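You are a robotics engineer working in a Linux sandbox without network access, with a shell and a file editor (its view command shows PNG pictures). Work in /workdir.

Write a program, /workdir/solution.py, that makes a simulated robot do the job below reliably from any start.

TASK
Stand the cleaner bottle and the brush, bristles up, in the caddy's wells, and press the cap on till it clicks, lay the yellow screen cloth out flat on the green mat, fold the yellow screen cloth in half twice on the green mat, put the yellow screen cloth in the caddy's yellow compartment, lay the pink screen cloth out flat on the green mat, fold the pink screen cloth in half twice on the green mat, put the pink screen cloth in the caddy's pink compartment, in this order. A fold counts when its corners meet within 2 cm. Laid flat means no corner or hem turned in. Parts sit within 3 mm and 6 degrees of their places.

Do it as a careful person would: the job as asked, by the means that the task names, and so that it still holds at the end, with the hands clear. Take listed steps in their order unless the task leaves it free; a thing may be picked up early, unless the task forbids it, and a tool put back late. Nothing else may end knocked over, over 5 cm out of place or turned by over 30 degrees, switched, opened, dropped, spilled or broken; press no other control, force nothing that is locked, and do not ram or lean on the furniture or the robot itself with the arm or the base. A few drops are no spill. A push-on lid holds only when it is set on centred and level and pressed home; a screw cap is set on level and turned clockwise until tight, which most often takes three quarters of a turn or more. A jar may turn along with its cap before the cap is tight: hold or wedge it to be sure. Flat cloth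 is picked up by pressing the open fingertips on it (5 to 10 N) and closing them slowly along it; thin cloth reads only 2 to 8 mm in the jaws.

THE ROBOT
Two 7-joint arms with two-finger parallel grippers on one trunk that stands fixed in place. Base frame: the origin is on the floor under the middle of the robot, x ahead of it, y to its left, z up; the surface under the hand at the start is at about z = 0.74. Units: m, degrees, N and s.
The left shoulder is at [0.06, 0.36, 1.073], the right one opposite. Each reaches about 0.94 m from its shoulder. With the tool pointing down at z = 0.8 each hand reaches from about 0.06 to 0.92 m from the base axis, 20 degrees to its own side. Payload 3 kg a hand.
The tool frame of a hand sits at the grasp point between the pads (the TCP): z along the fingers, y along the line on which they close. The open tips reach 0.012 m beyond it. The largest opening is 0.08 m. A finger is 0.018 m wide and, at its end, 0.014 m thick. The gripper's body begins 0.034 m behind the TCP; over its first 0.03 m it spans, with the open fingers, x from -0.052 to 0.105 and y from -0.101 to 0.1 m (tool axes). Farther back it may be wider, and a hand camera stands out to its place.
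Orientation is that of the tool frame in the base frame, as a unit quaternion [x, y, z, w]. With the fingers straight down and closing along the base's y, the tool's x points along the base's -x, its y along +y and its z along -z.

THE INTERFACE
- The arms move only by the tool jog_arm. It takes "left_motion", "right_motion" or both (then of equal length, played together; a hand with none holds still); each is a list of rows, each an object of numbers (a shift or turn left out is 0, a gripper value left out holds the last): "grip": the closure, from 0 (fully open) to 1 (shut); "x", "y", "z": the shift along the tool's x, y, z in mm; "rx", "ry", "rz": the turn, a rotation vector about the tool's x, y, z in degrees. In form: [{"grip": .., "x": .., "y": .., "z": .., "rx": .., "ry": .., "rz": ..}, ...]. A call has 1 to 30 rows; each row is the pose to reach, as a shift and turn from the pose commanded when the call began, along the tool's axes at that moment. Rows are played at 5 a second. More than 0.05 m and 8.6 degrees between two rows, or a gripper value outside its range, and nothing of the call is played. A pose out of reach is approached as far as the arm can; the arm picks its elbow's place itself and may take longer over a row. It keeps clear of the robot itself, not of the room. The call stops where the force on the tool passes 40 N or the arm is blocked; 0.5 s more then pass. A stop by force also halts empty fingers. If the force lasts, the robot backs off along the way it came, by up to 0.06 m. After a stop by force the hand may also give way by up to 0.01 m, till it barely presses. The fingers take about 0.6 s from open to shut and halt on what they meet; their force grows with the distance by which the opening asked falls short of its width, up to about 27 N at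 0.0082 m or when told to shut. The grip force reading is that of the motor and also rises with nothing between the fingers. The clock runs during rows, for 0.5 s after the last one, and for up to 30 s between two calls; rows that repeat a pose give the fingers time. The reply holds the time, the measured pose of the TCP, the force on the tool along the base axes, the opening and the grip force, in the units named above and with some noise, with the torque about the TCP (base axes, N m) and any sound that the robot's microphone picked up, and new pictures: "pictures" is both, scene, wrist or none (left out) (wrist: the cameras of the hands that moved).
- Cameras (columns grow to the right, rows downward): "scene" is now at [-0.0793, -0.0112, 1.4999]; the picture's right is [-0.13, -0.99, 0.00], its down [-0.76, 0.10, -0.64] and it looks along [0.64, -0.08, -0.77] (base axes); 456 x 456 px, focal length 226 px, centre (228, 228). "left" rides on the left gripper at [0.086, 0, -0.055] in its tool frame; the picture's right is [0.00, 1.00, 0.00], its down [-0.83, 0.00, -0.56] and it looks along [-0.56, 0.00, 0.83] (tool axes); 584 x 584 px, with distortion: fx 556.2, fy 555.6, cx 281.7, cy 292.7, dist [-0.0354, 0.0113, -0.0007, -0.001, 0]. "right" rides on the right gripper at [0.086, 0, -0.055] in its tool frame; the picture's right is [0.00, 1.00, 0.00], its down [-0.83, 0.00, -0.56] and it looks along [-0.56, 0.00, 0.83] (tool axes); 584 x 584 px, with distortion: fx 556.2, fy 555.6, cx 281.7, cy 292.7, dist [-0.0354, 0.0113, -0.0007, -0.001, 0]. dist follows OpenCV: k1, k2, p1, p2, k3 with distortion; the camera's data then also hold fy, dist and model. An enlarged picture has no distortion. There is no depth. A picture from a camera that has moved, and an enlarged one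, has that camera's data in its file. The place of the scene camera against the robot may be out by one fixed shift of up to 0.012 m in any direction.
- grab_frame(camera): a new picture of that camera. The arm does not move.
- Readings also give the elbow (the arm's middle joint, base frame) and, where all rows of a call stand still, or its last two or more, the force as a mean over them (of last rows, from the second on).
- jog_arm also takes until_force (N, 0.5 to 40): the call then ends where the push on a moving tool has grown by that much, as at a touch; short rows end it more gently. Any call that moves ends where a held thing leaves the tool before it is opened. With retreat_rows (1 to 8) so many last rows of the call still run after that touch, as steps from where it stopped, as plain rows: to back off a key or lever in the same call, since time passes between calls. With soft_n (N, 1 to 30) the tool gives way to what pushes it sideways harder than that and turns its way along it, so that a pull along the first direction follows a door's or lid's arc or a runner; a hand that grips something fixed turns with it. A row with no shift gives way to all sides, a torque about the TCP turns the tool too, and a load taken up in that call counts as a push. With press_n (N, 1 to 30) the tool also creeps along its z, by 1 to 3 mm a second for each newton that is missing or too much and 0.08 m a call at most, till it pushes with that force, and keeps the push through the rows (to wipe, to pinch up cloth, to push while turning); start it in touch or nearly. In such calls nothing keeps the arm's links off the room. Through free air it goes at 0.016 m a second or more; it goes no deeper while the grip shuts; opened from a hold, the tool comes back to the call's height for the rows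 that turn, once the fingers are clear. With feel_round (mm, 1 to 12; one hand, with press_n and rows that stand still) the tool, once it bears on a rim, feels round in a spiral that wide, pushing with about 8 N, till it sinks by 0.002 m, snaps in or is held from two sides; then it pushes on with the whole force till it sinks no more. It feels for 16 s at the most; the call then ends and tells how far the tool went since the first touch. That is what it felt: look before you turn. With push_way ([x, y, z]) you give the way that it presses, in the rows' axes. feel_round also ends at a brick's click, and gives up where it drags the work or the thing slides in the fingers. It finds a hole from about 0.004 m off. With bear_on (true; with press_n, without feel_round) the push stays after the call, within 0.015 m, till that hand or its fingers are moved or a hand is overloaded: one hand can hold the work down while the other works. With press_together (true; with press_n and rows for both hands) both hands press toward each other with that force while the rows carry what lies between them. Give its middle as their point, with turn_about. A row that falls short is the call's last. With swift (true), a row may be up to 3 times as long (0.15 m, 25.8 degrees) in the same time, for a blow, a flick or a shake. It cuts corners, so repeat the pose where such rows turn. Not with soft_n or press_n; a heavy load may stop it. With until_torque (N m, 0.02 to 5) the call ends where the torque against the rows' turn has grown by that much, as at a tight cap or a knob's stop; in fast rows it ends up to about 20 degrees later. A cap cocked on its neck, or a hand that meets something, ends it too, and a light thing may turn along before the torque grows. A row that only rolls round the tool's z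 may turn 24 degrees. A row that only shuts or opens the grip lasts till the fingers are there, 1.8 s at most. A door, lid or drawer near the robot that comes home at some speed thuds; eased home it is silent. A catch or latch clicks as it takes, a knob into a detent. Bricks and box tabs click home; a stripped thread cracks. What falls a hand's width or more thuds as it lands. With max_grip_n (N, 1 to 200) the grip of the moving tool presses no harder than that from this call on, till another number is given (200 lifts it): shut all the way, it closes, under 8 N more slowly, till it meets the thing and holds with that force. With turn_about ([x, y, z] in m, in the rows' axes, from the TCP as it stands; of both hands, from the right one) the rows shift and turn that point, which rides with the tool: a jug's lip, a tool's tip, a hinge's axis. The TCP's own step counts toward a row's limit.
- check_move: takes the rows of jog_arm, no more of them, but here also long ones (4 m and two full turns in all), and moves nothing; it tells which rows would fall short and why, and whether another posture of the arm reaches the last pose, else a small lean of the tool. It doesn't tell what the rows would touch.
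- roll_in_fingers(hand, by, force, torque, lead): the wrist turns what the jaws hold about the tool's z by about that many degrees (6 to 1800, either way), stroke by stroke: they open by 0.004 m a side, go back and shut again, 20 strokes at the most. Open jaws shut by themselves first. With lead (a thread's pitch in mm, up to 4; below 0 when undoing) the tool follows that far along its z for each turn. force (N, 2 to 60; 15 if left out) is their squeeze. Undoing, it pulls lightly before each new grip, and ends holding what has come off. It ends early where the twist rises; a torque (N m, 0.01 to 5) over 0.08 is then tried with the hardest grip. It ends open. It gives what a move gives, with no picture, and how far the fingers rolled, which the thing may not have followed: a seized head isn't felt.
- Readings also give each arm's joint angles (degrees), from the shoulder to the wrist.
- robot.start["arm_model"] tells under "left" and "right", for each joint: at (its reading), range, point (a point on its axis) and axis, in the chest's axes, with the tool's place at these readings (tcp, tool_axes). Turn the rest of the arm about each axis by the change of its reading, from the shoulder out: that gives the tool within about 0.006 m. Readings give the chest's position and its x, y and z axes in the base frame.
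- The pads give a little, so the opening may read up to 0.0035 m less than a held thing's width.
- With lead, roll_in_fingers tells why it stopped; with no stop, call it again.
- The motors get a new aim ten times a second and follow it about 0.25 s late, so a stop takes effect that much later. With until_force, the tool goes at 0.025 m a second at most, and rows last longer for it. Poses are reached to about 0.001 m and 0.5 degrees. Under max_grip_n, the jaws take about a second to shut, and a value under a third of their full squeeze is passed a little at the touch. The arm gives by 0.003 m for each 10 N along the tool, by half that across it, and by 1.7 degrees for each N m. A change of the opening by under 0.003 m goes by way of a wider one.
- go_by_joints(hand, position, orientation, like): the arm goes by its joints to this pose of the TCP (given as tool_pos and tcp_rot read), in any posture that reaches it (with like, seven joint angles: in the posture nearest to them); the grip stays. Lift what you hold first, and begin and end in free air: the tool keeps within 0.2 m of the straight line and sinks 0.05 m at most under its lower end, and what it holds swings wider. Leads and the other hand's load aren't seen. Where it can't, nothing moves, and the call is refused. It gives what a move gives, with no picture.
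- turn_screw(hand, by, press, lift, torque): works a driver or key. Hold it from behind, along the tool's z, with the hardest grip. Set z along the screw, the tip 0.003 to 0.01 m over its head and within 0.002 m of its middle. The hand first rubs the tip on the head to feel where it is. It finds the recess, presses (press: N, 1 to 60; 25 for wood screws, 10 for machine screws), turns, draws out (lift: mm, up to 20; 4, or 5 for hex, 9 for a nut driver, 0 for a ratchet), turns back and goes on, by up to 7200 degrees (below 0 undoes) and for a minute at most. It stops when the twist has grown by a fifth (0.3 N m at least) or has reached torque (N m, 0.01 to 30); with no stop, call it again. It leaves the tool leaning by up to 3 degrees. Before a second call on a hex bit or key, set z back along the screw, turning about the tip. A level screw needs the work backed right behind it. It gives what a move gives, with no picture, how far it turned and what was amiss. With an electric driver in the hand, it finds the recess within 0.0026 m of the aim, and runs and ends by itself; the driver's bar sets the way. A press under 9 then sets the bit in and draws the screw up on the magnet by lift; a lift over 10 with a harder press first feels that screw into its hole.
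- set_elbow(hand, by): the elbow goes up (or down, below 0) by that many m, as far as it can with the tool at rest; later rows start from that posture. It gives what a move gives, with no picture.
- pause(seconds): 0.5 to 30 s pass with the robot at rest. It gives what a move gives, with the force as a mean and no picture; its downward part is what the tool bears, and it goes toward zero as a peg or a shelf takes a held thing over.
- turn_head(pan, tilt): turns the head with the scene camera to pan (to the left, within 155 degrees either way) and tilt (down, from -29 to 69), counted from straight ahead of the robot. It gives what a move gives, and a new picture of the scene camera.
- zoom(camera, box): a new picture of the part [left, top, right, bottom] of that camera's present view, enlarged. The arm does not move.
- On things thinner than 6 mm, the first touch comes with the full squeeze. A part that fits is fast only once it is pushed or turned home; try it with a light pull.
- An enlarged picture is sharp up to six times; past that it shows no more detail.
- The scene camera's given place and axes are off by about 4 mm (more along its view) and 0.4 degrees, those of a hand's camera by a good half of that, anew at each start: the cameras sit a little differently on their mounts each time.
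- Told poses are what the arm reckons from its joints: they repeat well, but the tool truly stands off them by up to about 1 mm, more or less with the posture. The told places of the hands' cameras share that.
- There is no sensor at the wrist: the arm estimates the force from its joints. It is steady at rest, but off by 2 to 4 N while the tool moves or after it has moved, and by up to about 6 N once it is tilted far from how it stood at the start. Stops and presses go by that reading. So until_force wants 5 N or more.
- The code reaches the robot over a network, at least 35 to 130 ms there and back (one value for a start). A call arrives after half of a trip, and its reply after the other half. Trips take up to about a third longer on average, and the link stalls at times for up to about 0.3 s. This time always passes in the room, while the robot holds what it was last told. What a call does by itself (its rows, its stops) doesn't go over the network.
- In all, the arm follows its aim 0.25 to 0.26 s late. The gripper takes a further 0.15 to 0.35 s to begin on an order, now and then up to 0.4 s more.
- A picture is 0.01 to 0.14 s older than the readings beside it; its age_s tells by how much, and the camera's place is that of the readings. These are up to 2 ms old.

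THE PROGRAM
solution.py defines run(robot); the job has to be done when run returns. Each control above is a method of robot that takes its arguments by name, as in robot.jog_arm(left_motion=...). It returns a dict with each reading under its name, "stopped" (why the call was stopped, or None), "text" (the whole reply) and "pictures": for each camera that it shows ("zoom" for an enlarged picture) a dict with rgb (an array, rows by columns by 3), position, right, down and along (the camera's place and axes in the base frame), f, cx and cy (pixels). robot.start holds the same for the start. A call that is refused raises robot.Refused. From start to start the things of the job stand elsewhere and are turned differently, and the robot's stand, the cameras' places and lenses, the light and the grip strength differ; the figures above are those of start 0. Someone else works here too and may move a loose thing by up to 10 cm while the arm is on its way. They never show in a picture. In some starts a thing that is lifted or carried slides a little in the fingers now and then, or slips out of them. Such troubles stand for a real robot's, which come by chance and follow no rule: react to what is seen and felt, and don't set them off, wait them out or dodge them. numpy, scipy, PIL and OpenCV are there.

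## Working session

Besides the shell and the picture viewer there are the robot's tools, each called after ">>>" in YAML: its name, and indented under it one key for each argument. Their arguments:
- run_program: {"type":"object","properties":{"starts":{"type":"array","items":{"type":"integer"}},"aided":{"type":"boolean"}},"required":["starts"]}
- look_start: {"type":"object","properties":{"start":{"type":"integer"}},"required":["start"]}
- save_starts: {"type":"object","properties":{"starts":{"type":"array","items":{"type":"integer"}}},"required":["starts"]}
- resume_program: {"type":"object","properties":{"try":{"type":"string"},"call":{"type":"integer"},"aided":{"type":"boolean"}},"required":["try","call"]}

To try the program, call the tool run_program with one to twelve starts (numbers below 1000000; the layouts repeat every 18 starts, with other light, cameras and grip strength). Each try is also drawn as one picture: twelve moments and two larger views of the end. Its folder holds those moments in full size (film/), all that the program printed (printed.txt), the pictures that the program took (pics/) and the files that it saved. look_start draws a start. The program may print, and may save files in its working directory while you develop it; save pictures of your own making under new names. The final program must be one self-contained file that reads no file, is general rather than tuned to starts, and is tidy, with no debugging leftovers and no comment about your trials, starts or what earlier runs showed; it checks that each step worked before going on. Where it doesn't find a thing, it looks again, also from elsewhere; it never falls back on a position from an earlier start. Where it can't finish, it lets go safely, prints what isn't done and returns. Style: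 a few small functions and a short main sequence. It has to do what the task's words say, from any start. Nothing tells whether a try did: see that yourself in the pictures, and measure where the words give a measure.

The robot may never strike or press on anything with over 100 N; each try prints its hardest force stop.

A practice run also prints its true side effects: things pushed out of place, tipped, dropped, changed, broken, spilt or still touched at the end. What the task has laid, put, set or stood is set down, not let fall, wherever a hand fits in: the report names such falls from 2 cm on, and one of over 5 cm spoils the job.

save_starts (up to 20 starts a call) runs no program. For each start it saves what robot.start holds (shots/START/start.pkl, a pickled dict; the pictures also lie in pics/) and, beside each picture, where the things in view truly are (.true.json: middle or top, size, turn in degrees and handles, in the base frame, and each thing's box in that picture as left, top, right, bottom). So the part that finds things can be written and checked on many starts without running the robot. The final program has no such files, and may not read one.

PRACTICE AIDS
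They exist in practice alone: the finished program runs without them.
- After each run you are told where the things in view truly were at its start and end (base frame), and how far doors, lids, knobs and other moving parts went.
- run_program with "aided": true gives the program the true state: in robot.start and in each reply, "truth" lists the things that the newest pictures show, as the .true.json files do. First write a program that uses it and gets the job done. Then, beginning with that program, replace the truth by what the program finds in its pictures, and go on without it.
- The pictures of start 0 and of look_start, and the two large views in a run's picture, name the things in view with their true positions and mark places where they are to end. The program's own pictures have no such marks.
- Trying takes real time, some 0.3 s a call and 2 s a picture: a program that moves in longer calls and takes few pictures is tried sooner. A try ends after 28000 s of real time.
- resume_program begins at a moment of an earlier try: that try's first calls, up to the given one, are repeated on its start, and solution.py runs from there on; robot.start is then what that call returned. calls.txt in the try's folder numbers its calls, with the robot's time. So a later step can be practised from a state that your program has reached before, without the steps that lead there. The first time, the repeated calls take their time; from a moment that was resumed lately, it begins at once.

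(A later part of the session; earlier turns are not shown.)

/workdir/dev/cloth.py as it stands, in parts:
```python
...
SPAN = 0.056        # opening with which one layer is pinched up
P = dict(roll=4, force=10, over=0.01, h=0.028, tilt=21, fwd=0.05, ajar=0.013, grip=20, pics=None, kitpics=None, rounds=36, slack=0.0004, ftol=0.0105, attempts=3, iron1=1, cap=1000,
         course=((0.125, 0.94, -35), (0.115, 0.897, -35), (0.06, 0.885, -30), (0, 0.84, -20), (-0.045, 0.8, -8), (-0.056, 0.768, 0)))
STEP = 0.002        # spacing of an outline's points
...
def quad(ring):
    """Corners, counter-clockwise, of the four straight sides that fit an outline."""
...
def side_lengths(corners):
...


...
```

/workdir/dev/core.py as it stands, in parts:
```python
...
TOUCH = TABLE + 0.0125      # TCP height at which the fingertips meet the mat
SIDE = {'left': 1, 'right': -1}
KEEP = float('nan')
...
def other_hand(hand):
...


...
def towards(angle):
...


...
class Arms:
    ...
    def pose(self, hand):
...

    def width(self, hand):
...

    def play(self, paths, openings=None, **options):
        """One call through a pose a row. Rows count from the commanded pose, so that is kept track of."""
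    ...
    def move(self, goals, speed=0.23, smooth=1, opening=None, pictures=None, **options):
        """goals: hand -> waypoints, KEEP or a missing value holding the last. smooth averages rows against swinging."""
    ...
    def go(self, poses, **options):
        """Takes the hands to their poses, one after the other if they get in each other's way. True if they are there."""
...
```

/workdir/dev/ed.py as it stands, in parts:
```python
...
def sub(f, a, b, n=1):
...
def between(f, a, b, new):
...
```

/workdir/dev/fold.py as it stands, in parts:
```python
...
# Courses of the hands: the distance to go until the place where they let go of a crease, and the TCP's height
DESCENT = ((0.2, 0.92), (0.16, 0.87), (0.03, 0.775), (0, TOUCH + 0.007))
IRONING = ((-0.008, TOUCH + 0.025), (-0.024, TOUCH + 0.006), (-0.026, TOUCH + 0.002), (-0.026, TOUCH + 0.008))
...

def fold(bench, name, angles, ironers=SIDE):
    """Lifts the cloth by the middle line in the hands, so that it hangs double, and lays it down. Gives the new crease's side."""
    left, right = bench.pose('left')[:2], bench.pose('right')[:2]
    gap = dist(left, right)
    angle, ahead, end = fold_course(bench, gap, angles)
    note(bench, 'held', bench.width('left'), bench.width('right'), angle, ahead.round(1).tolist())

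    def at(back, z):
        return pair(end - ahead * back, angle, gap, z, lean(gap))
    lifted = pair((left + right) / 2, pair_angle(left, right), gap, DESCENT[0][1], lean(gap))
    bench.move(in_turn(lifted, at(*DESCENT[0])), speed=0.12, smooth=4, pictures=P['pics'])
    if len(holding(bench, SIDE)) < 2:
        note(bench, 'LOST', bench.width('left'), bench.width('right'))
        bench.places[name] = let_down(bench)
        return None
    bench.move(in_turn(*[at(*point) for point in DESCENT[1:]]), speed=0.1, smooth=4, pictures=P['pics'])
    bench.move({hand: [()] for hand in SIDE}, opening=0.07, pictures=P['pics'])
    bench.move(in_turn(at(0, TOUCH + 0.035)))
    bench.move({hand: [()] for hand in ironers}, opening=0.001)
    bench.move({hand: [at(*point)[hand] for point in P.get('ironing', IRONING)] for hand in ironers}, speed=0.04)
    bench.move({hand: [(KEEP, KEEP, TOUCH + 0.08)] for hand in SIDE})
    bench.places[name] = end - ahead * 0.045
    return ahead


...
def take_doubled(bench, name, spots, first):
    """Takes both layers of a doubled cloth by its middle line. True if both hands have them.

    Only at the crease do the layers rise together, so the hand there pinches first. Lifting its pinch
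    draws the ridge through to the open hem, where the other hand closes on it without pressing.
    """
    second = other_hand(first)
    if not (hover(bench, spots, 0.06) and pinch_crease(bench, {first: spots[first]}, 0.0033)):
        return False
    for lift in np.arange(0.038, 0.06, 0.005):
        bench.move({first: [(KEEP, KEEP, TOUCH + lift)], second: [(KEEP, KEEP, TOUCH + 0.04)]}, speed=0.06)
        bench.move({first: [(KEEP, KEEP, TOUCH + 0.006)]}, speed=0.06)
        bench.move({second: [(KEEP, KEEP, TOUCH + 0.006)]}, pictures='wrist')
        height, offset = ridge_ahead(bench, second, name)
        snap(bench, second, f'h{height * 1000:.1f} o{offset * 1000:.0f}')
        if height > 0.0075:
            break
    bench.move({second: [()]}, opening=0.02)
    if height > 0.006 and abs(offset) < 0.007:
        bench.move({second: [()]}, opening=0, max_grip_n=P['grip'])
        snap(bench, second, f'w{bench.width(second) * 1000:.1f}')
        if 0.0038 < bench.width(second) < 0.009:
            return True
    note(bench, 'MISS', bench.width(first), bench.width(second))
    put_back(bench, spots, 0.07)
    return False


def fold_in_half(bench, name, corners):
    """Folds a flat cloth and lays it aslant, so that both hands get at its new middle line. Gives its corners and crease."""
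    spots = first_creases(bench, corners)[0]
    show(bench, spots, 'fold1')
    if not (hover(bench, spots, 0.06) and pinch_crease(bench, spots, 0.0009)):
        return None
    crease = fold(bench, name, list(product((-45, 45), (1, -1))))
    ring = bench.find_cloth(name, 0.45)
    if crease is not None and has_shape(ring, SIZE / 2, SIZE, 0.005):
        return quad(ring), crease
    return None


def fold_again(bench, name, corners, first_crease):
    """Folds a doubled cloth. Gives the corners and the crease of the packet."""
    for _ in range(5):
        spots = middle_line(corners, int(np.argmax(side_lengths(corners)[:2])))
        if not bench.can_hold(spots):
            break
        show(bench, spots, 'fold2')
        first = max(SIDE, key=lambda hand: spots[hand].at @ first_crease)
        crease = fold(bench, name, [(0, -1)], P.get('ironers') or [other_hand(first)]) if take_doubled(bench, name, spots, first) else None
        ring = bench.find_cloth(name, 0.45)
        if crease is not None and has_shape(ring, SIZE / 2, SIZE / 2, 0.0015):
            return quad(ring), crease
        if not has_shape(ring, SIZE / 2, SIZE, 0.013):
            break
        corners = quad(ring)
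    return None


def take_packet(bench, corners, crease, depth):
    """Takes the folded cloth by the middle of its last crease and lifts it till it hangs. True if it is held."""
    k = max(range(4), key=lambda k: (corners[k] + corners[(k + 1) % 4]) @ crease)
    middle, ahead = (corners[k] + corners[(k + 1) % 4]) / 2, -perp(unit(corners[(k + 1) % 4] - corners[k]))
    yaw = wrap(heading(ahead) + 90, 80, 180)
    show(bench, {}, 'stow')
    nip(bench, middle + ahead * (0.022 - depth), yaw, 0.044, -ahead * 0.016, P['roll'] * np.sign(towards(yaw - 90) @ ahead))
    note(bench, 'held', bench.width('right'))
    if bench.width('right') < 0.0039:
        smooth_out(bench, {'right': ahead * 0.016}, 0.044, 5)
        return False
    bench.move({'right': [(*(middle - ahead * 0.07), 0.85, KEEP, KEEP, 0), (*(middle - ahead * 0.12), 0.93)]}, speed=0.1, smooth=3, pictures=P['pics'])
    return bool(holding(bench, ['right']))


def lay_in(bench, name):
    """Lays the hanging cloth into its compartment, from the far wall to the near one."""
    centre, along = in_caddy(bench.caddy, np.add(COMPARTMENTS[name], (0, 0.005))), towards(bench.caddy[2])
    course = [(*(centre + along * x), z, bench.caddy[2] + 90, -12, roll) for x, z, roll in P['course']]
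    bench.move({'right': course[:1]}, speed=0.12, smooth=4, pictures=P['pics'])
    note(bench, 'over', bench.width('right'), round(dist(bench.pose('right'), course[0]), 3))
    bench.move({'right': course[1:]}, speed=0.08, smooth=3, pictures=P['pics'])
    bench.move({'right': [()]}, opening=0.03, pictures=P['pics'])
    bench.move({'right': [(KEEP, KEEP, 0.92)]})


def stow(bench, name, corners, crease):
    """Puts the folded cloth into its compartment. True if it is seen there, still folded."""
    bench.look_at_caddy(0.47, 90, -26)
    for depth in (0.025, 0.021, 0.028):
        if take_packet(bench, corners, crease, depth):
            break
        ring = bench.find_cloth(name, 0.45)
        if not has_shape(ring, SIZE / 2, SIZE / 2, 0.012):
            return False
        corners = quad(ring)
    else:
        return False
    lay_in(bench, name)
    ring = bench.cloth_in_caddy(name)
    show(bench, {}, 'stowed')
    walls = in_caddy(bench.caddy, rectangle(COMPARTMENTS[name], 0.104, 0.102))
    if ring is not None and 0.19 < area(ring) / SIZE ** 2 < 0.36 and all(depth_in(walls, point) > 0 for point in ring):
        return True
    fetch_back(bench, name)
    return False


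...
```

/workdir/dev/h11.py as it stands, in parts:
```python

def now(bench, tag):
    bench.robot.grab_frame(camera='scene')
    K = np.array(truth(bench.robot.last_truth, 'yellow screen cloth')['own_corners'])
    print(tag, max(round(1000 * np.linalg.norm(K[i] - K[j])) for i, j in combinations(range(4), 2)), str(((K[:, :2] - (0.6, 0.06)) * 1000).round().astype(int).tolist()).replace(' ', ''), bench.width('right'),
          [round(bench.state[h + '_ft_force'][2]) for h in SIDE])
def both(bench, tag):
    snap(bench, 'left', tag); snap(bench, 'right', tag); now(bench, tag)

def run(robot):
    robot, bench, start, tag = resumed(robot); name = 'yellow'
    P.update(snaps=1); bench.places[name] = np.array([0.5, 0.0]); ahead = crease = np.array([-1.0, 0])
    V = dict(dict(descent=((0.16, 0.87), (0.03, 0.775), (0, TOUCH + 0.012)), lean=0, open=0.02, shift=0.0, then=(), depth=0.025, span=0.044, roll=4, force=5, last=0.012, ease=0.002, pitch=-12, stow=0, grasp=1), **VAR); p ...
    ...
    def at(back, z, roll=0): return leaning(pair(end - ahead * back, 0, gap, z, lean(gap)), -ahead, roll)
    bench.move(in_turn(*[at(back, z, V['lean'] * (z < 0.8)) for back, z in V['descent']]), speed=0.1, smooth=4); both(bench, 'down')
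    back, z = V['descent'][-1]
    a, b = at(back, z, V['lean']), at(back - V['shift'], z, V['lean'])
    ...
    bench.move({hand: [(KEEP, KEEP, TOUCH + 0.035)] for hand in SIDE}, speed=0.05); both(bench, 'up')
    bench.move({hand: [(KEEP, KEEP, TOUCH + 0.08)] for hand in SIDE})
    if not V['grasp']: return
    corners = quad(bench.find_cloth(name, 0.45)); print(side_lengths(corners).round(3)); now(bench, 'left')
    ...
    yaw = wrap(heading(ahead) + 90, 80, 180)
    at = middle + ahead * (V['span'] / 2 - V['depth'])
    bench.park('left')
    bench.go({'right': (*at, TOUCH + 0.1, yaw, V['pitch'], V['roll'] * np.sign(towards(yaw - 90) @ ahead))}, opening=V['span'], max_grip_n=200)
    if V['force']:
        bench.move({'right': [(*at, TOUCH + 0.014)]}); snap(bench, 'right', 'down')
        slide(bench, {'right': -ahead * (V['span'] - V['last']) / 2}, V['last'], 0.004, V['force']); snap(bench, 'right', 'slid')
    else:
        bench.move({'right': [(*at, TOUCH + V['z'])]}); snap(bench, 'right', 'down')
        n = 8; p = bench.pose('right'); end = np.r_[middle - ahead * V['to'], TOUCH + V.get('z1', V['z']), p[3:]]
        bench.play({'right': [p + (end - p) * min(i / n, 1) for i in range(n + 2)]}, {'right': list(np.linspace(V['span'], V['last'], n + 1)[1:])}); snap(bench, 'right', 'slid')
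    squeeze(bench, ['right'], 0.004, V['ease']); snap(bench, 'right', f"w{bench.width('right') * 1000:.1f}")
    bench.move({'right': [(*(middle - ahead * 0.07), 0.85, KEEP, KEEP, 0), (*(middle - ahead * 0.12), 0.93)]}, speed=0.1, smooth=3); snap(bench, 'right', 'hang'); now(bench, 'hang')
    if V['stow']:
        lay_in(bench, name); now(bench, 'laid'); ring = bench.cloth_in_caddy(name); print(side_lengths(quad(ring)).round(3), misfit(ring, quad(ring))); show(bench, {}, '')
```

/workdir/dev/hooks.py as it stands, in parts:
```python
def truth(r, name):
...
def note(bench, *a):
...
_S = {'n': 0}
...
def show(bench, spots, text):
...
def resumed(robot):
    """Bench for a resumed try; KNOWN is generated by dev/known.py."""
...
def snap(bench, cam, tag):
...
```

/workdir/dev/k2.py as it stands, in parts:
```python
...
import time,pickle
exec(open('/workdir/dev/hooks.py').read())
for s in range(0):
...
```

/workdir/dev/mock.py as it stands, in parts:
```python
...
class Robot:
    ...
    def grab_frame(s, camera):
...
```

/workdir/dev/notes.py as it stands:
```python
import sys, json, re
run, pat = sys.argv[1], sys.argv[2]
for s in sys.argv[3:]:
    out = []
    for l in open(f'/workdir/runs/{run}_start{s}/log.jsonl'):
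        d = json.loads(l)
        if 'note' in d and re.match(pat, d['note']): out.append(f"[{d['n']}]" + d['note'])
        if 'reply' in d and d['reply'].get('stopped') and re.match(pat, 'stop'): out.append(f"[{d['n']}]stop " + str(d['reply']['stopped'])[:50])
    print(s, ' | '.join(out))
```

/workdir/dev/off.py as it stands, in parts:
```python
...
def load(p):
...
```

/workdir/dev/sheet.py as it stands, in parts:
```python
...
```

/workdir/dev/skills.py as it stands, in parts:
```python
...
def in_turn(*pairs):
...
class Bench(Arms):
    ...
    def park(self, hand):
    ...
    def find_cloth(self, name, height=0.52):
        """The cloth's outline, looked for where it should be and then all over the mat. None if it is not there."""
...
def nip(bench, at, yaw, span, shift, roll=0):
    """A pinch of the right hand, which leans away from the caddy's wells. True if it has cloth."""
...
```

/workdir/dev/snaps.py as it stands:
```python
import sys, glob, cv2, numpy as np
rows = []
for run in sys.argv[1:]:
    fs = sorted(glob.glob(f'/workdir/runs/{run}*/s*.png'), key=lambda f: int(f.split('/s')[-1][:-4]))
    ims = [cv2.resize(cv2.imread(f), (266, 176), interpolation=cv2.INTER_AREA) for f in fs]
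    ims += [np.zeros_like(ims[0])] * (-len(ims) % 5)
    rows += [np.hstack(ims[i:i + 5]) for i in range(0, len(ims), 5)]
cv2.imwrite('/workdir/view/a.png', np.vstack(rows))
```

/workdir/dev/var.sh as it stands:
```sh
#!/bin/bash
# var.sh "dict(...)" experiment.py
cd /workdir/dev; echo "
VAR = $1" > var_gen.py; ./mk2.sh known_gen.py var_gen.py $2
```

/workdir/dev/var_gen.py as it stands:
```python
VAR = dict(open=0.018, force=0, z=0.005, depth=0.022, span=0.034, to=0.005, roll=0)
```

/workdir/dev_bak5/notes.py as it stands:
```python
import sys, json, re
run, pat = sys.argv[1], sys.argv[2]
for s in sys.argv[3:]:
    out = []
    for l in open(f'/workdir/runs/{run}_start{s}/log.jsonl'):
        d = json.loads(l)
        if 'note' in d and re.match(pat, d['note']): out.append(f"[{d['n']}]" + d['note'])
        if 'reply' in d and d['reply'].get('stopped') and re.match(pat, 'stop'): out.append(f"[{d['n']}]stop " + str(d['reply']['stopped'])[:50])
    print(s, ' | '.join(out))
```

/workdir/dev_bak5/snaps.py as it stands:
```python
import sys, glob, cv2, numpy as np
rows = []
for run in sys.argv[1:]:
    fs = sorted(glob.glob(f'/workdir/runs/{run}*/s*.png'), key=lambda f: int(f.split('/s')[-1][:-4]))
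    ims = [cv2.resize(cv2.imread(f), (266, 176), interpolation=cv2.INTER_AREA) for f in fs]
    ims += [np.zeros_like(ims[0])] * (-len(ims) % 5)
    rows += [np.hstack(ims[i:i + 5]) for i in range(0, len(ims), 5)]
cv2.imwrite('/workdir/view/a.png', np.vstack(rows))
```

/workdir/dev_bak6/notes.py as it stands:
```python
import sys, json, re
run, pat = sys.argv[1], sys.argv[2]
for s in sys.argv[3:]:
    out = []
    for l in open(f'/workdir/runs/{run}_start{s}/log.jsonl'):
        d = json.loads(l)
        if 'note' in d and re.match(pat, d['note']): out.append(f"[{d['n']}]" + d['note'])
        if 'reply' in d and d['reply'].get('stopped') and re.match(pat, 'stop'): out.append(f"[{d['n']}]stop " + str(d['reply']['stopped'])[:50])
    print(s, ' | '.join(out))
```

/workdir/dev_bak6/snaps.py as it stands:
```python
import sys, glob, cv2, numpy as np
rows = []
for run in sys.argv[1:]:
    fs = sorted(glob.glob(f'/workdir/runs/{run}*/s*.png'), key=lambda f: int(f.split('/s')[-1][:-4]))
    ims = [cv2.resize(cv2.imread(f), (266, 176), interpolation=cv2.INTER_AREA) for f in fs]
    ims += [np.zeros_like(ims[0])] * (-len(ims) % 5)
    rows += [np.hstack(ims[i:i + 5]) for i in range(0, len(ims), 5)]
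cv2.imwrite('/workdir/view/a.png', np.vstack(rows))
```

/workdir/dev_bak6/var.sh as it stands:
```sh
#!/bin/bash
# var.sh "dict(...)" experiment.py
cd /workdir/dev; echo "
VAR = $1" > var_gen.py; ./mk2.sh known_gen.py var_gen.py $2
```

>>> resume_program:
  try: "runs/050_start3"
  call: 70
  aided: true

```text
start 3: the program ran to its end; ended at 198 s after 28 calls; force stops 0; side effects: kit yellow is still touched; picture: runs/054_start3/film.png
truly, at the start (base frame, m): cleaning caddy middle [0.591, -0.241, 0.758], turned -90.0 degrees; screen cleaner bottle middle [0.541, -0.241, 0.803], turned -90.0 degrees; dusting brush middle [0.641, -0.181, 0.791], turned -90.0 degrees; bottle cap middle [0.446, -0.176, 0.76], turned 90.0 degrees; yellow screen cloth middle [0.489, 0.358, 0.758], its own corners [[0.429, 0.288, 0.741], [0.477, 0.364, 0.741], [0.534, 0.458, 0.741], [0.571, 0.385, 0.753]], 21% lying open; green mat top [0.607, -0.075, 0.74], turned -90.0 degrees; caddy's yellow compartment top [0.494, -0.214, 0.744], turned -90.0 degrees; pink screen cloth middle [0.725, 0.354, 0.761], its own corners [[0.634, 0.305, 0.741], [0.67, 0.413, 0.742], [0.682, 0.453, 0.769], [0.799, 0.278, 0.767]], 27% lying open; caddy's pink compartment top [0.688, -0.214, 0.744], turned -90.0 degrees; orange t-shirt middle [0.57, -0.547, 0.793], its own corners (two of the hem, then the upper outer ends) [[0.691, -0.526, 0.795], [0.687, -0.591, 0.79], [0.6, -0.618, 0.791], [0.605, -0.475, 0.793]], the middle of its top edge [0.696, -0.547, 0.789], 28% lying open; folded orange t-shirt middle [0.58, -0.553, 0.771], turned -89.0 degrees; folded orange t-shirt middle [0.588, -0.548, 0.75], turned -91.0 degrees
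truly, at the end (base frame, m): cleaning caddy middle [0.591, -0.241, 0.758], turned -90.0 degrees; screen cleaner bottle middle [0.541, -0.241, 0.803], turned -90.0 degrees; dusting brush middle [0.645, -0.179, 0.791], turned -107.0 degrees; bottle cap middle [0.446, -0.176, 0.76], turned 90.0 degrees; yellow screen cloth middle [0.564, 0.001, 0.853], its own corners [[0.573, 0.061, 0.78], [0.567, 0.061, 0.782], [0.585, 0.061, 0.781], [0.582, 0.055, 0.777]], 8% lying open; green mat top [0.607, -0.075, 0.74], turned -90.0 degrees; caddy's yellow compartment top [0.494, -0.214, 0.744], turned -90.0 degrees; pink screen cloth middle [0.752, 0.434, 0.756], its own corners [[0.713, 0.381, 0.741], [0.729, 0.419, 0.741], [0.765, 0.501, 0.743], [0.765, 0.44, 0.798]], 17% lying open; caddy's pink compartment top [0.688, -0.214, 0.744], turned -90.0 degrees
{'open': 0.018, 'force': 0, 'z': 0.005, 'depth': 0.022, 'span': 0.034, 'to': 0.005, 'roll': 0}
down 20 [[-16,10],[-26,16],[-7,11],[-9,6]] 0.0048 [6, 1]
open 20 [[-17,11],[-27,16],[-8,11],[-10,7]] 0.0178 [0, 0]
up 20 [[-17,11],[-27,16],[-8,11],[-10,7]] 0.0178 [0, -1]
[0.152 0.152 0.151 0.152]
left 20 [[-17,11],[-27,16],[-8,11],[-10,7]] 0.08 [0, 0]
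hang 18 [[-26,2],[-33,1],[-15,1],[-18,-5]] 0.0055 [1, -2]
```

```bash
cd /workdir; python3 dev/snaps.py 054
```

```text
(no output)
```

View /workdir/view/a.png

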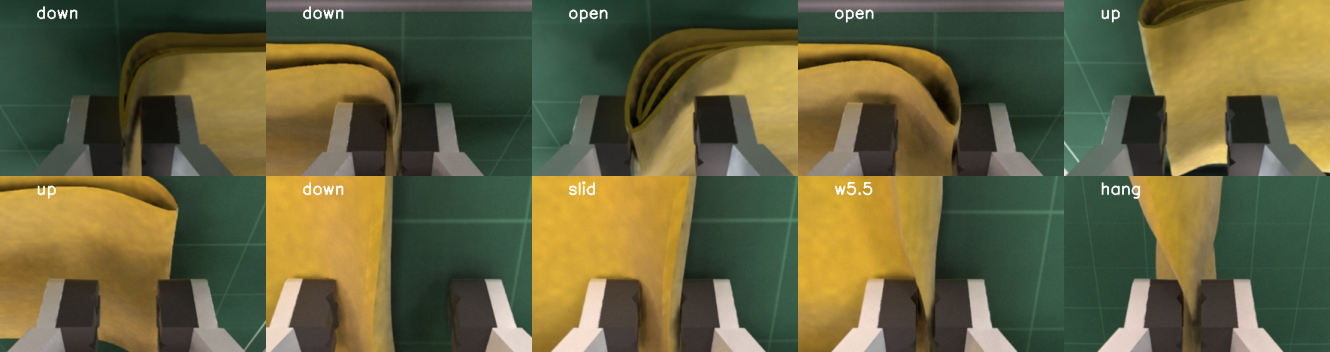

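```bash
cd /workdir; python3 - <<'EOF'
import json
for l in open('runs/054_start3/log.jsonl'):
    d=json.loads(l)
    if 'reply' in d:
        t=[t for t in d['reply'].get('truth',[]) if t['name'].startswith('yellow s')]
        r=d['reply']
        if t and d['n'] in (4,8,12,16): print(d['n'], {k:v for k,v in t[0].items() if k not in('name','box')}, r.get('left_tool_pos'))
EOF
python3 dev/sheet.py view/a.png 560 2 runs/054_start3/s0.png runs/054_start3/s2.png runs/054_start3/s1.png runs/054_start3/s3.png
```

```text
4 {'centre': [0.518, 0.002, 0.746], 'corners': [[0.459, 0.074, 0.752], [0.458, -0.071, 0.75], [0.59, -0.074, 0.758], [0.593, 0.071, 0.743]], 'top_z': 0.772, 'own_corners': [[0.584, 0.07, 0.741], [0.574, 0.076, 0.741], [0.593, 0.071, 0.743], [0.591, 0.066, 0.742]], 'lies_open': 0.25} None
8 {'centre': [0.517, 0.002, 0.746], 'corners': [[0.454, 0.074, 0.755], [0.452, -0.073, 0.765], [0.59, -0.073, 0.758], [0.592, 0.071, 0.742]], 'top_z': 0.773, 'own_corners': [[0.583, 0.071, 0.741], [0.573, 0.076, 0.741], [0.592, 0.071, 0.742], [0.59, 0.067, 0.741]], 'lies_open': 0.25} None
12 {'centre': [0.516, 0.003, 0.745], 'corners': [[0.444, 0.074, 0.759], [0.444, -0.073, 0.758], [0.59, -0.073, 0.759], [0.592, 0.071, 0.742]], 'top_z': 0.76, 'own_corners': [[0.583, 0.071, 0.741], [0.573, 0.076, 0.741], [0.592, 0.071, 0.742], [0.59, 0.067, 0.741]], 'lies_open': 0.26} None
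16 {'centre': [0.516, 0.003, 0.745], 'corners': [[0.444, 0.074, 0.759], [0.444, -0.073, 0.758], [0.59, -0.073, 0.759], [0.592, 0.071, 0.742]], 'top_z': 0.76, 'own_corners': [[0.583, 0.071, 0.741], [0.573, 0.076, 0.741], [0.592, 0.071, 0.742], [0.59, 0.067, 0.741]], 'lies_open': 0.26} [0.4956, -0.0478, 1.0704]
```

View /workdir/view/a.png

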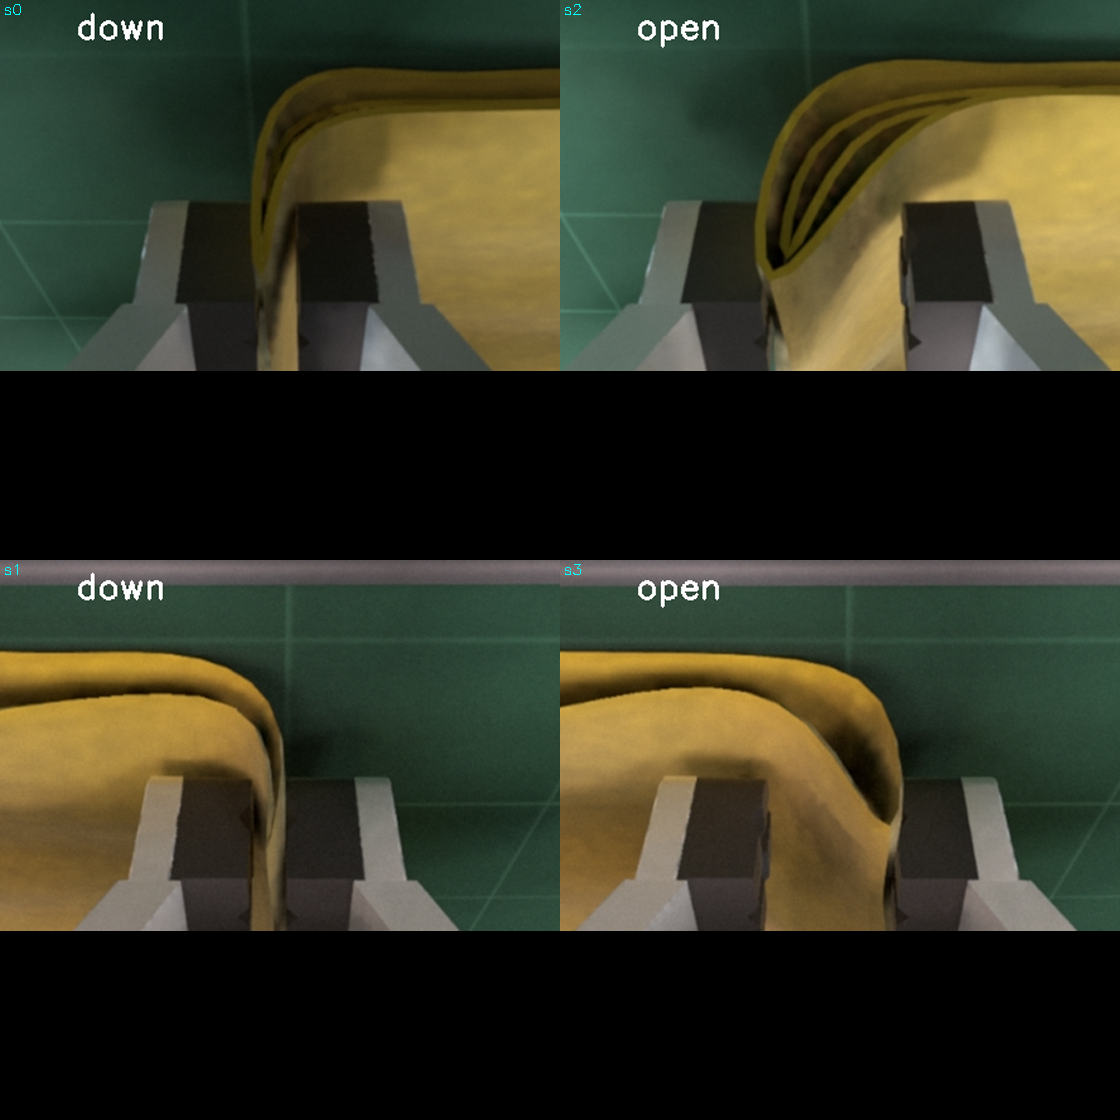

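```bash
cd /workdir; python3 - <<'EOF'
import json,glob
for run in ['050_start3','049_start3','054_start3']+[g.split('/')[-1] for g in sorted(glob.glob('runs/045*'))]:
  for l in open(f'runs/{run}/log.jsonl'):
    d=json.loads(l)
    if 'reply' in d and d['call']=='jog_arm':
        r=d['reply']
        if 'left_motion' in d['args'] and 'right_motion' in d['args'] and r['left_tool_pos'][2]<0.775 and r['left_tool_pos'][0]<0.47 and r['left_width']>0.002: print(run,d['n'], r['stopped'], r['left_tool_pos'], r['right_tool_pos'][2], r['left_width'], r['left_ft_force'], r['right_ft_force'][2], {k:round(v,1) for k,v in d['args']['left_motion'][1].items() if k in 'xyz'})
EOF
```

```text
050_start3 14 None [0.4624, 0.0562, 0.7646] 0.759 0.0061 [2.4, 0.7, 10.8] 3.0 {'x': 32.2, 'y': -200.0, 'z': 157.2}
050_start3 15 None [0.4627, 0.0562, 0.7674] 0.7578 0.0702 [0.5, 0.2, 0.2] 0.6 {'x': 0.0, 'y': 0.0, 'z': 0.0}
049_start3 14 None [0.4627, 0.0568, 0.7634] 0.7607 0.0066 [2.6, 0.0, 9.6] 1.9 {'x': 31.8, 'y': -200.0, 'z': 157.3}
049_start3 15 None [0.4625, 0.0569, 0.7658] 0.7594 0.0697 [0.0, 0.0, 0.8] 1.3 {'x': 0.0, 'y': 0.0, 'z': 0.0}
054_start3 1 None [0.4609, 0.0575, 0.7678] 0.7652 0.0053 [1.3, 0.3, 6.2] 0.6 {'x': 32.5, 'y': -200.5, 'z': 151.4}
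054_start3 5 None [0.4611, 0.0574, 0.7693] 0.7652 0.0181 [0.2, 0.2, 0.1] 0.2 {'x': 0.0, 'y': 0.0, 'z': 0.0}
045_start3 17 None [0.4628, 0.0586, 0.7635] 0.7605 0.0062 [2.8, 1.1, 9.4] 3.0 {'x': 21.4, 'y': -160.0, 'z': 108.4}
045_start3 19 None [0.4628, 0.0585, 0.7654] 0.7602 0.0703 [-1.0, 0.2, 1.0] 0.9 {'x': 0.0, 'y': 0.0, 'z': 0.0}
```

```bash
cd /workdir; python3 - <<'EOF'
import json,glob
for l in open(f'runs/054_start3/log.jsonl'):
    d=json.loads(l)
    if 'reply' in d and d['n'] in (1,5,9):
        r=d['reply']; print(d['n'], r['text'][:900].replace('\n',' | ')); print()
EOF
python3 - <<'EOF'
import pickle
s=pickle.load(open('/workdir/shots/3/start.pkl','rb'))
print([j['range'] for j in s['arm_model']['left']['joints']] if 'joints' in s['arm_model']['left'] else s['arm_model']['left'])
EOF
```

```text
1 time: 171.2 | left_tool_pos: [0.4609, 0.0575, 0.7678] | left_tcp_rot: [0.705, 0.702, -0.071, 0.071] | left_ft_force: [1.3, 0.3, 6.2] | left_wrist_torque: [-0.09, -0.01, -0.04] | left_width: 0.0053 | left_finger_force: 23.8 | left_joint angles: [23.1, 28.0, 13.8, 137.9, 20.2, 8.7, -75.0] | left_elbow: [0.254, 0.2561, 1.3141] | right_tool_pos: [0.4595, -0.0555, 0.7652] | right_tcp_rot: [-0.702, 0.705, 0.069, 0.07] | right_ft_force: [2.0, -0.5, 0.6] | right_wrist_torque: [0.33, 0.37, -0.08] | right_width: 0.0048 | right_finger_force: 19.7 | right_joint angles: [12.6, 30.0, 20.6, 138.5, -3.2, 7.3, -56.5] | right_elbow: [0.2729, -0.283, 1.308] | left joints allow a turn about the tool's z of: [200.0, -30.0] | right joints allow a turn about the tool's z of: [20.0, -200.0] | chest position: [0.0001, -0.0, 1.0731] | chest axes: [[1.0, 0.0, 0.0], [0.0, 1.0, 0.0], [0.0, 0.0, 1.0]] | head pan, tilt: [-5.4, 50.1] | stops so far: 2, the harde

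5 time: 174.7 | left_tool_pos: [0.4611, 0.0574, 0.7693] | left_tcp_rot: [0.704, 0.703, -0.072, 0.068] | left_ft_force: [0.2, 0.2, 0.1] | left_mean force: [0.22, 0.29, 0.55] | left_wrist_torque: [-0.21, -0.04, -0.08] | left_width: 0.0181 | left_finger_force: 0.1 | left_joint angles: [23.1, 27.8, 13.7, 137.8, 20.1, 9.4, -74.9] | left_elbow: [0.253, 0.256, 1.3149] | right_tool_pos: [0.4596, -0.0556, 0.7652] | right_tcp_rot: [-0.702, 0.705, 0.07, 0.07] | right_ft_force: [0.8, -0.2, 0.2] | right_mean force: [1.06, -0.03, 0.61] | right_wrist_torque: [0.14, 0.32, -0.25] | right_width: 0.0178 | right_finger_force: 0.0 | right_joint angles: [12.5, 30.0, 20.7, 138.5, -3.2, 7.4, -56.5] | right_elbow: [0.2729, -0.283, 1.308] | left joints allow a turn about the tool's z of: [200.0, -50.0] | right joints allow a turn about the tool's z of: [20.0, -200.0] | chest position: [0.0001, -0.0, 1.0731] | chest axes: [[1.0, 0.0, 0.0], [0.0, 1.0, 0.0], [0

9 time: 176.0 | left_tool_pos: [0.46, 0.0579, 0.7884] | left_tcp_rot: [0.704, 0.703, -0.072, 0.068] | left_ft_force: [0.2, 0.3, 0.1] | left_wrist_torque: [-0.22, 0.1, -0.12] | left_width: 0.0181 | left_finger_force: 0.0 | left_joint angles: [23.2, 24.4, 13.6, 139.0, 19.9, 11.6, -74.1] | left_elbow: [0.2391, 0.2621, 1.3279] | right_tool_pos: [0.4595, -0.0556, 0.7877] | right_tcp_rot: [-0.702, 0.705, 0.07, 0.07] | right_ft_force: [1.0, 0.1, -1.0] | right_wrist_torque: [0.04, 0.35, -0.05] | right_width: 0.0178 | right_finger_force: 0.0 | right_joint angles: [10.4, 26.3, 23.1, 139.6, -2.2, 10.0, -56.8] | right_elbow: [0.2591, -0.2911, 1.3232] | left joints allow a turn about the tool's z of: [200.0, -60.0] | right joints allow a turn about the tool's z of: [30.0, -200.0] | chest position: [0.0002, -0.0, 1.0731] | chest axes: [[1.0, 0.0, -0.0001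], [0.0, 1.0, 0.0], [0.0001, 0.0, 1.0]] | head pan, tilt: [-5.4, 50.1] | stops so far: 2, the 

{'at': [4.49, -9.62, 4.11, 143.17, 0.96, 46.44, 7.91], 'range': [[-164.0, 164.0], [-99.0, 99.0], [-164.0, 164.0], [6.0, 174.0], [-164.0, 164.0], [-33.0, 179.0], [-209.0, 119.0]], 'point': [[0.06, 0.36, 0.0], [0.06, 0.36, 0.0], [0.0073, 0.3641, 0.3116], [0.0877, 0.3519, 0.3253], [0.4195, 0.3045, 0.1205], [0.4195, 0.3045, 0.1205], [0.5066, 0.2924, 0.0134]], 'axis': [[0.0, 0.0, -1.0], [0.0784, 0.9969, 0.0], [0.1667, -0.0131, -0.9859], [0.1487, 0.9888, 0.012], [-0.7178, 0.0995, 0.6891], [0.1373, 0.9905, -0.0001], [0.0001, 0.0001, 1.0]], 'slides': [False, False, False, False, False, False, False], 'tcp': [0.5066, 0.2924, -0.0866], 'tool_axes': [[-1.0, -0.0004, 0.0001], [-0.0004, 1.0, -0.0001], [-0.0001, -0.0001, -1.0]]}
```

```bash
cd /workdir; cat dev/ed.py; python3 - <<'EOF'
exec(open('/workdir/dev/ed.py').read())
sub(F, "DESCENT = ((0.2, 0.92), (0.16, 0.87), (0.03, 0.775), (0, TOUCH + 0.007))", "DESCENT = ((0.2, 0.92), (0.16, 0.87), (0.045, 0.775), (0.018, TOUCH + 0.005), (0, TOUCH + 0.004))")
sub(F, "def fold(bench, name, angles, ironers=SIDE):", "def fold(bench, name, angles, iron):")
between(F, "    bench.move({hand: [()] for hand in SIDE}, opening=0.07, pictures=P['pics'])", "    bench.move({hand: [(KEEP, KEEP, TOUCH + 0.08)] for hand in SIDE})\n    bench.places[name] = end", """    snap(bench, 'left', 'down'); snap(bench, 'right', 'down'); now(bench, 'down')
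    bench.move({hand: [()] for hand in SIDE}, opening=P['release'])
    bench.move(in_turn(at(0, TOUCH + 0.035)), speed=0.08)
    snap(bench, 'left', 'up'); now(bench, 'up')
    if iron:
        bench.move({hand: [()] for hand in SIDE}, opening=0.001)
        bench.move(in_turn(*[at(*point) for point in IRONING]), speed=0.04)
""")
sub(F, "crease = fold(bench, name, list(product((-45, 45), (1, -1))))", "crease = fold(bench, name, list(product((-45, 45), (1, -1))), True)")
sub(F, "fold(bench, name, [(0, -1)], P.get('ironers') or [other_hand(first)])", "fold(bench, name, [(0, -1)], False)")
sub(F, """        bench.move({second: [()]}, opening=0, max_grip_n=P['grip'])
""", """        bench.move({second: [()]}, opening=0.011)
        snap(bench, second, 'ajar')
        bench.move({second: [(KEEP, KEEP, TOUCH + P['crest'])]})
        bench.move({second: [()]}, opening=0, max_grip_n=P['grip'])
""")
sub(C, "P = dict(roll=4,", "P = dict(crest=0.014, release=0.02, roll=4,")
open('/workdir/dev/hooks.py','a').write('''
def now(bench, tag):
    if not P.get('snaps'): return
    bench.robot.grab_frame(camera='scene')
    t = truth(bench.robot.last_truth, _S.get('name', 'yellow') + ' screen cloth')
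    if not t: return
    K = np.array(t['own_corners'])
    note(bench, 'now', tag, max(round(1000 * np.linalg.norm(K[i] - K[j])) for i, j in combinations(range(4), 2)), str(((K - K.mean(0)) * 1000).round().astype(int).tolist()).replace(' ', ''), 'top', t['top_z'],
          [(round(bench.state[h + '_ft_force'][2]), round((bench.state[h + '_tool_pos'][2] - TOUCH) * 1000), round(bench.width(h) * 1000, 1)) for h in SIDE])
''')
EOF
cat > dev/h12.py <<'EOF'

def run(robot):
    robot, bench, start, tag = resumed(robot); name = 'yellow'
    P.update(snaps=1); bench.places[name] = np.array([0.57, 0.1])
    P.update(VAR); packet = fold_again(bench, name, quad(bench.find_cloth(name, 0.45)), towards(-45))
    print(packet and side_lengths(packet[0]).round(3))
    if packet: print(stow(bench, name, *packet))
EOF
python3 - <<'EOF'
exec(open('/workdir/dev/ed.py').read())
between(F, "    nip(bench, middle + ahead * (0.022 - depth)", "    bench.move({'right': [(*(middle - ahead * 0.07), 0.85", """    bench.park('left')
    above = (*(middle - ahead * depth), TOUCH + 0.1, yaw, -12, 0)
    if not bench.go({'right': above}, opening=0.04, max_grip_n=200):
        return False
    bench.move({'right': [(KEEP, KEEP, TOUCH + 0.02), (KEEP, KEEP, TOUCH + P['low'])]}, speed=0.1)
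    snap(bench, 'right', 'down')
    bench.play({'right': [bench.pose('right') + (0, 0, 0, 0.6 * (i % 2), 0, 0) for i in range(9)]}, {'right': np.linspace(0.036, 0.011, 7)})
    snap(bench, 'right', 'ajar')
    bench.move({'right': [(KEEP, KEEP, TOUCH + P['low'] + P['ease'])]}, opening=0.011)
    bench.move({'right': [()]}, opening=0, max_grip_n=P['grip'])
    snap(bench, 'right', f"w{bench.width('right') * 1000:.1f}")
    note(bench, 'held', bench.width('right'))
    if bench.width('right') < 0.0039:
        bench.move({'right': [()]}, opening=0.03)
        bench.move({'right': [(KEEP, KEEP, TOUCH + 0.08)]})
        return False
""")
sub(F, "for depth in (0.025, 0.021, 0.028):", "for depth in (0.008, 0.012, 0.005):")
sub(C, "P = dict(crest=0.014,", "P = dict(low=0.004, ease=0.003, crest=0.014,")
sub(C, "(-0.045, 0.8, -8), (-0.056, 0.768, 0)))", "(-0.035, 0.8, -8), (-0.048, 0.768, 0), (-0.06, 0.7625, 0)))")
sub(F, """    bench.move({'right': [()]}, opening=0.03, pictures=P['pics'])
""", """    snap(bench, 'right', 'laid'); now(bench, 'laid')
    bench.move({'right': [()]}, opening=0.02, pictures=P['pics'])
""")
sub(F, """    note(bench, 'over',""", """    now(bench, 'over')
    note(bench, 'over',""")
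sub(F, """    show(bench, {}, 'stowed')
""", """    show(bench, {}, 'stowed'); now(bench, 'stowed')
""")
EOF
dev/var.sh "dict()" h12.py
```

```text
S, F, C, K, M, O, T = ('/workdir/dev/' + n + '.py' for n in 'skills fold cloth kit main core things'.split())
def sub(f, a, b, n=1):
    s = open(f).read(); assert a in s, (f, a); open(f, 'w').write(s.replace(a, b) if n == 0 else s.replace(a, b, n))
def between(f, a, b, new):
    s = open(f).read(); i = s.index(a); j = s.index(b, i + 1) if b else len(s); open(f, 'w').write(s[:i] + new + s[j:])
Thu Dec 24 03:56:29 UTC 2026
```

>>> resume_program:
  try: "runs/032_start3"
  call: 57
  aided: true

```text
start 3: the program ran to its end; ended at 213 s after 49 calls; force stops 0; side effects: none; picture: runs/055_start3/film.png
truly, at the start (base frame, m): cleaning caddy middle [0.591, -0.241, 0.758], turned -90.0 degrees; screen cleaner bottle middle [0.541, -0.241, 0.803], turned -90.0 degrees; dusting brush middle [0.641, -0.181, 0.791], turned -90.0 degrees; bottle cap middle [0.446, -0.176, 0.76], turned 90.0 degrees; yellow screen cloth middle [0.489, 0.358, 0.758], its own corners [[0.429, 0.288, 0.741], [0.477, 0.364, 0.741], [0.534, 0.458, 0.741], [0.571, 0.385, 0.753]], 21% lying open; green mat top [0.607, -0.075, 0.74], turned -90.0 degrees; caddy's yellow compartment top [0.494, -0.214, 0.744], turned -90.0 degrees; pink screen cloth middle [0.725, 0.354, 0.761], its own corners [[0.634, 0.305, 0.741], [0.67, 0.413, 0.742], [0.682, 0.453, 0.769], [0.799, 0.278, 0.767]], 27% lying open; caddy's pink compartment top [0.688, -0.214, 0.744], turned -90.0 degrees; orange t-shirt middle [0.57, -0.547, 0.793], its own corners (two of the hem, then the upper outer ends) [[0.691, -0.526, 0.795], [0.687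, -0.591, 0.79], [0.6, -0.618, 0.791], [0.605, -0.475, 0.793]], the middle of its top edge [0.696, -0.547, 0.789], 28% lying open; folded orange t-shirt middle [0.58, -0.553, 0.771], turned -89.0 degrees; folded orange t-shirt middle [0.588, -0.548, 0.75], turned -91.0 degrees
truly, at the end (base frame, m): cleaning caddy middle [0.591, -0.241, 0.758], turned -90.0 degrees; screen cleaner bottle middle [0.475, -0.293, 0.762], turned 89.0 degrees; dusting brush middle [0.644, -0.18, 0.791], turned -107.0 degrees; bottle cap middle [0.414, -0.174, 0.76], turned 96.0 degrees; yellow screen cloth middle [0.497, -0.204, 0.75], its own corners [[0.565, -0.134, 0.746], [0.561, -0.134, 0.745], [0.567, -0.13, 0.747], [0.57, -0.14, 0.747]], 26% lying open; green mat top [0.607, -0.075, 0.74], turned -90.0 degrees; caddy's yellow compartment top [0.494, -0.214, 0.744], turned -90.0 degrees; pink screen cloth middle [0.752, 0.434, 0.756], its own corners [[0.713, 0.381, 0.741], [0.729, 0.419, 0.741], [0.765, 0.501, 0.743], [0.765, 0.44, 0.798]], 17% lying open; caddy's pink compartment top [0.688, -0.214, 0.744], turned -90.0 degrees; orange t-shirt middle [0.57, -0.547, 0.793], its own corners (two of the hem, then the upper outer ends) [[0.691, -0.526, 0.795], [0.687, -0.591, 0.79], [0.6, -0.618, 0.791], [0.605, -0.475, 0.793]], the middle of its top edge [0.696, -0.547, 0.789], 28% lying open
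[0.151 0.154 0.152 0.151]
[ WARN:0@275.571] global loadsave.cpp:1063 imwrite_ Unsupported depth image for selected encoder is fallbacked to CV_8U.
True
```

```bash
cd /workdir; python3 dev/snaps.py 055; python3 dev/notes.py 055 'now|held|MISS|shape|over' 3
```

```text
3 [1]shape 0 yellow 0.51 [4, 7, 296, 296, 298, 298] [148, 299, 146, 298] 6 | [15]held 0.0052 0.0047 0 [-1.0, -0.0] | [20]now down 19 [[-1,0,-1],[-10,6,-1],[5,0,1],[5,-5,0]] top 0.764 [(12, 9, 6.8), (5, 5, 4.9)] | [24]now up 19 [[0,0,-1],[-10,5,-1],[5,0,1],[6,-6,0]] top 0.759 [(0, 34, 19.6), (-1, 35, 20.0)] | [28]shape 1 yellow 0.26 [5, 6, 9, 11, 16, 19] [151, 154, 152, 151] 4 | [39]held 0.0053 | [42]now over 16 [[-4,2,-2],[-6,1,-1],[7,6,5],[3,-8,-4]] top 0.946 [(0, 277, 80.0), (0, 187, 4.9)] | [42]over 0.0049 0.0 | [45]now laid 12 [[0,1,0],[-4,1,-1],[0,5,1],[4,-6,1]] top 0.78 [(0, 277, 80.0), (2, 9, 4.9)] | [48]shape 2 yellow 0.26 [4, 5, 7, 8, 10, 11] [141, 166, 146, 162] 7 | [49]now stowed 11 [[-1,1,0],[-5,1,-1],[1,5,1],[4,-6,1]] top 0.772 [(1, 277, 80.0), (-1, 370, 80.0)]
```

View /workdir/view/a.png

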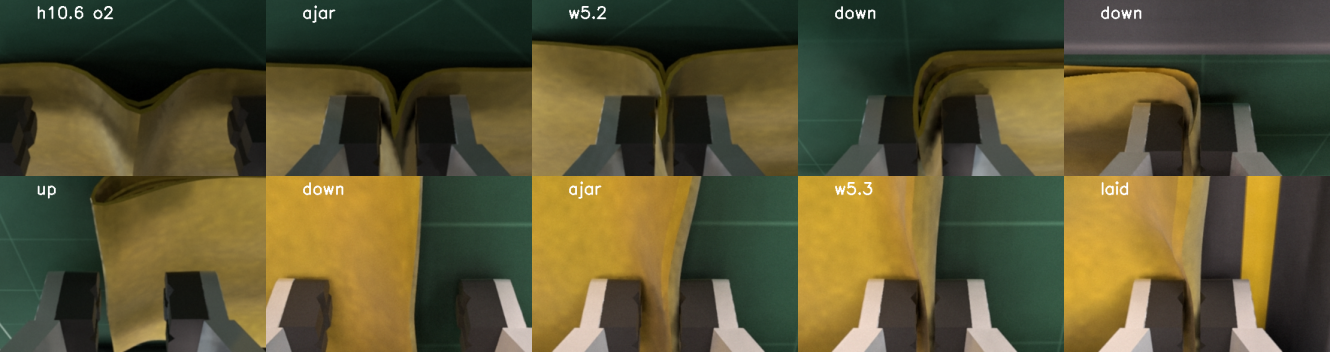

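```bash
cd /workdir
sed -n 72,75p runs/055_start3/calls.txt; python3 dev/showlog.py runs/055_start3 15 17 | cut -c1-200
python3 - <<'EOF'
s=open('/workdir/dev/h11.py').read()
i=s.index('def now'); j=s.index('def both')
s=s[:i]+s[j:]
s=s.replace("    bench.move(in_turn(*[at(back, z, V['lean']","    now(bench, 'hang')\n    bench.move(in_turn(*[at(back, z, V['lean']")
open('/workdir/dev/h11.py','w').write(s)
EOF
dev/var.sh "dict(descent=((0.21, 0.905), (0.2, 0.892), (0.13, 0.872), (0.045, 0.78), (0.018, TOUCH+0.007), (0, TOUCH+0.007)), grasp=0)" h11.py
```

```text
72 163.8 s grab_frame
73 168.1 s jog_arm
74 172.2 s jog_arm
75 172.2 s grab_frame
15 grab_ t=
   # held 0.0052 0.0047 0 [-1.0, -0.0]
16 jog_a t=168.1 L[0.6607,0.0568,0.9189] w=5.2 g=23.2 F=[-0.3,0.5,0.2] R[0.6604,-0.0578,0.9197] w=4.7 g=21.0 F=[-0.3,1.8,-1.5]
17 jog_a t=172.2 L[0.4628,0.0562,0.7613] w=6.8 g=25.0 F=[2.0,0.5,11.8] R[0.4601,-0.0562,0.7579] w=4.9 g=21.8 F=[0.2,-0.1,4.9]
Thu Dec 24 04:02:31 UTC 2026
```

>>> resume_program:
  try: "runs/055_start3"
  call: 73
  aided: true

```text
start 3: the program ran to its end; ended at 183 s after 14 calls; force stops 0; side effects: none; picture: runs/056_start3/film.png
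truly, at the start (base frame, m): cleaning caddy middle [0.591, -0.241, 0.758], turned -90.0 degrees; screen cleaner bottle middle [0.541, -0.241, 0.803], turned -90.0 degrees; dusting brush middle [0.641, -0.181, 0.791], turned -90.0 degrees; bottle cap middle [0.446, -0.176, 0.76], turned 90.0 degrees; yellow screen cloth middle [0.489, 0.358, 0.758], its own corners [[0.429, 0.288, 0.741], [0.477, 0.364, 0.741], [0.534, 0.458, 0.741], [0.571, 0.385, 0.753]], 21% lying open; green mat top [0.607, -0.075, 0.74], turned -90.0 degrees; caddy's yellow compartment top [0.494, -0.214, 0.744], turned -90.0 degrees; pink screen cloth middle [0.725, 0.354, 0.761], its own corners [[0.634, 0.305, 0.741], [0.67, 0.413, 0.742], [0.682, 0.453, 0.769], [0.799, 0.278, 0.767]], 27% lying open; caddy's pink compartment top [0.688, -0.214, 0.744], turned -90.0 degrees; orange t-shirt middle [0.57, -0.547, 0.793], its own corners (two of the hem, then the upper outer ends) [[0.691, -0.526, 0.795], [0.687, -0.591, 0.79], [0.6, -0.618, 0.791], [0.605, -0.475, 0.793]], the middle of its top edge [0.696, -0.547, 0.789], 28% lying open; folded orange t-shirt middle [0.58, -0.553, 0.771], turned -89.0 degrees; folded orange t-shirt middle [0.588, -0.548, 0.75], turned -91.0 degrees
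truly, at the end (base frame, m): cleaning caddy middle [0.591, -0.241, 0.758], turned -90.0 degrees; screen cleaner bottle middle [0.541, -0.241, 0.803], turned -90.0 degrees; bottle cap middle [0.446, -0.176, 0.76], turned 90.0 degrees; yellow screen cloth middle [0.519, 0.001, 0.744], its own corners [[0.589, 0.069, 0.741], [0.577, 0.074, 0.741], [0.595, 0.069, 0.742], [0.595, 0.064, 0.741]], 26% lying open; caddy's yellow compartment top [0.494, -0.214, 0.744], turned -90.0 degrees; pink screen cloth middle [0.752, 0.434, 0.756], its own corners [[0.713, 0.381, 0.741], [0.729, 0.419, 0.741], [0.765, 0.501, 0.743], [0.765, 0.44, 0.798]], 17% lying open
{'descent': ((0.21, 0.905), (0.2, 0.892), (0.13, 0.872), (0.045, 0.78), (0.018, 0.7595), (0, 0.7595)), 'grasp': 0}
```

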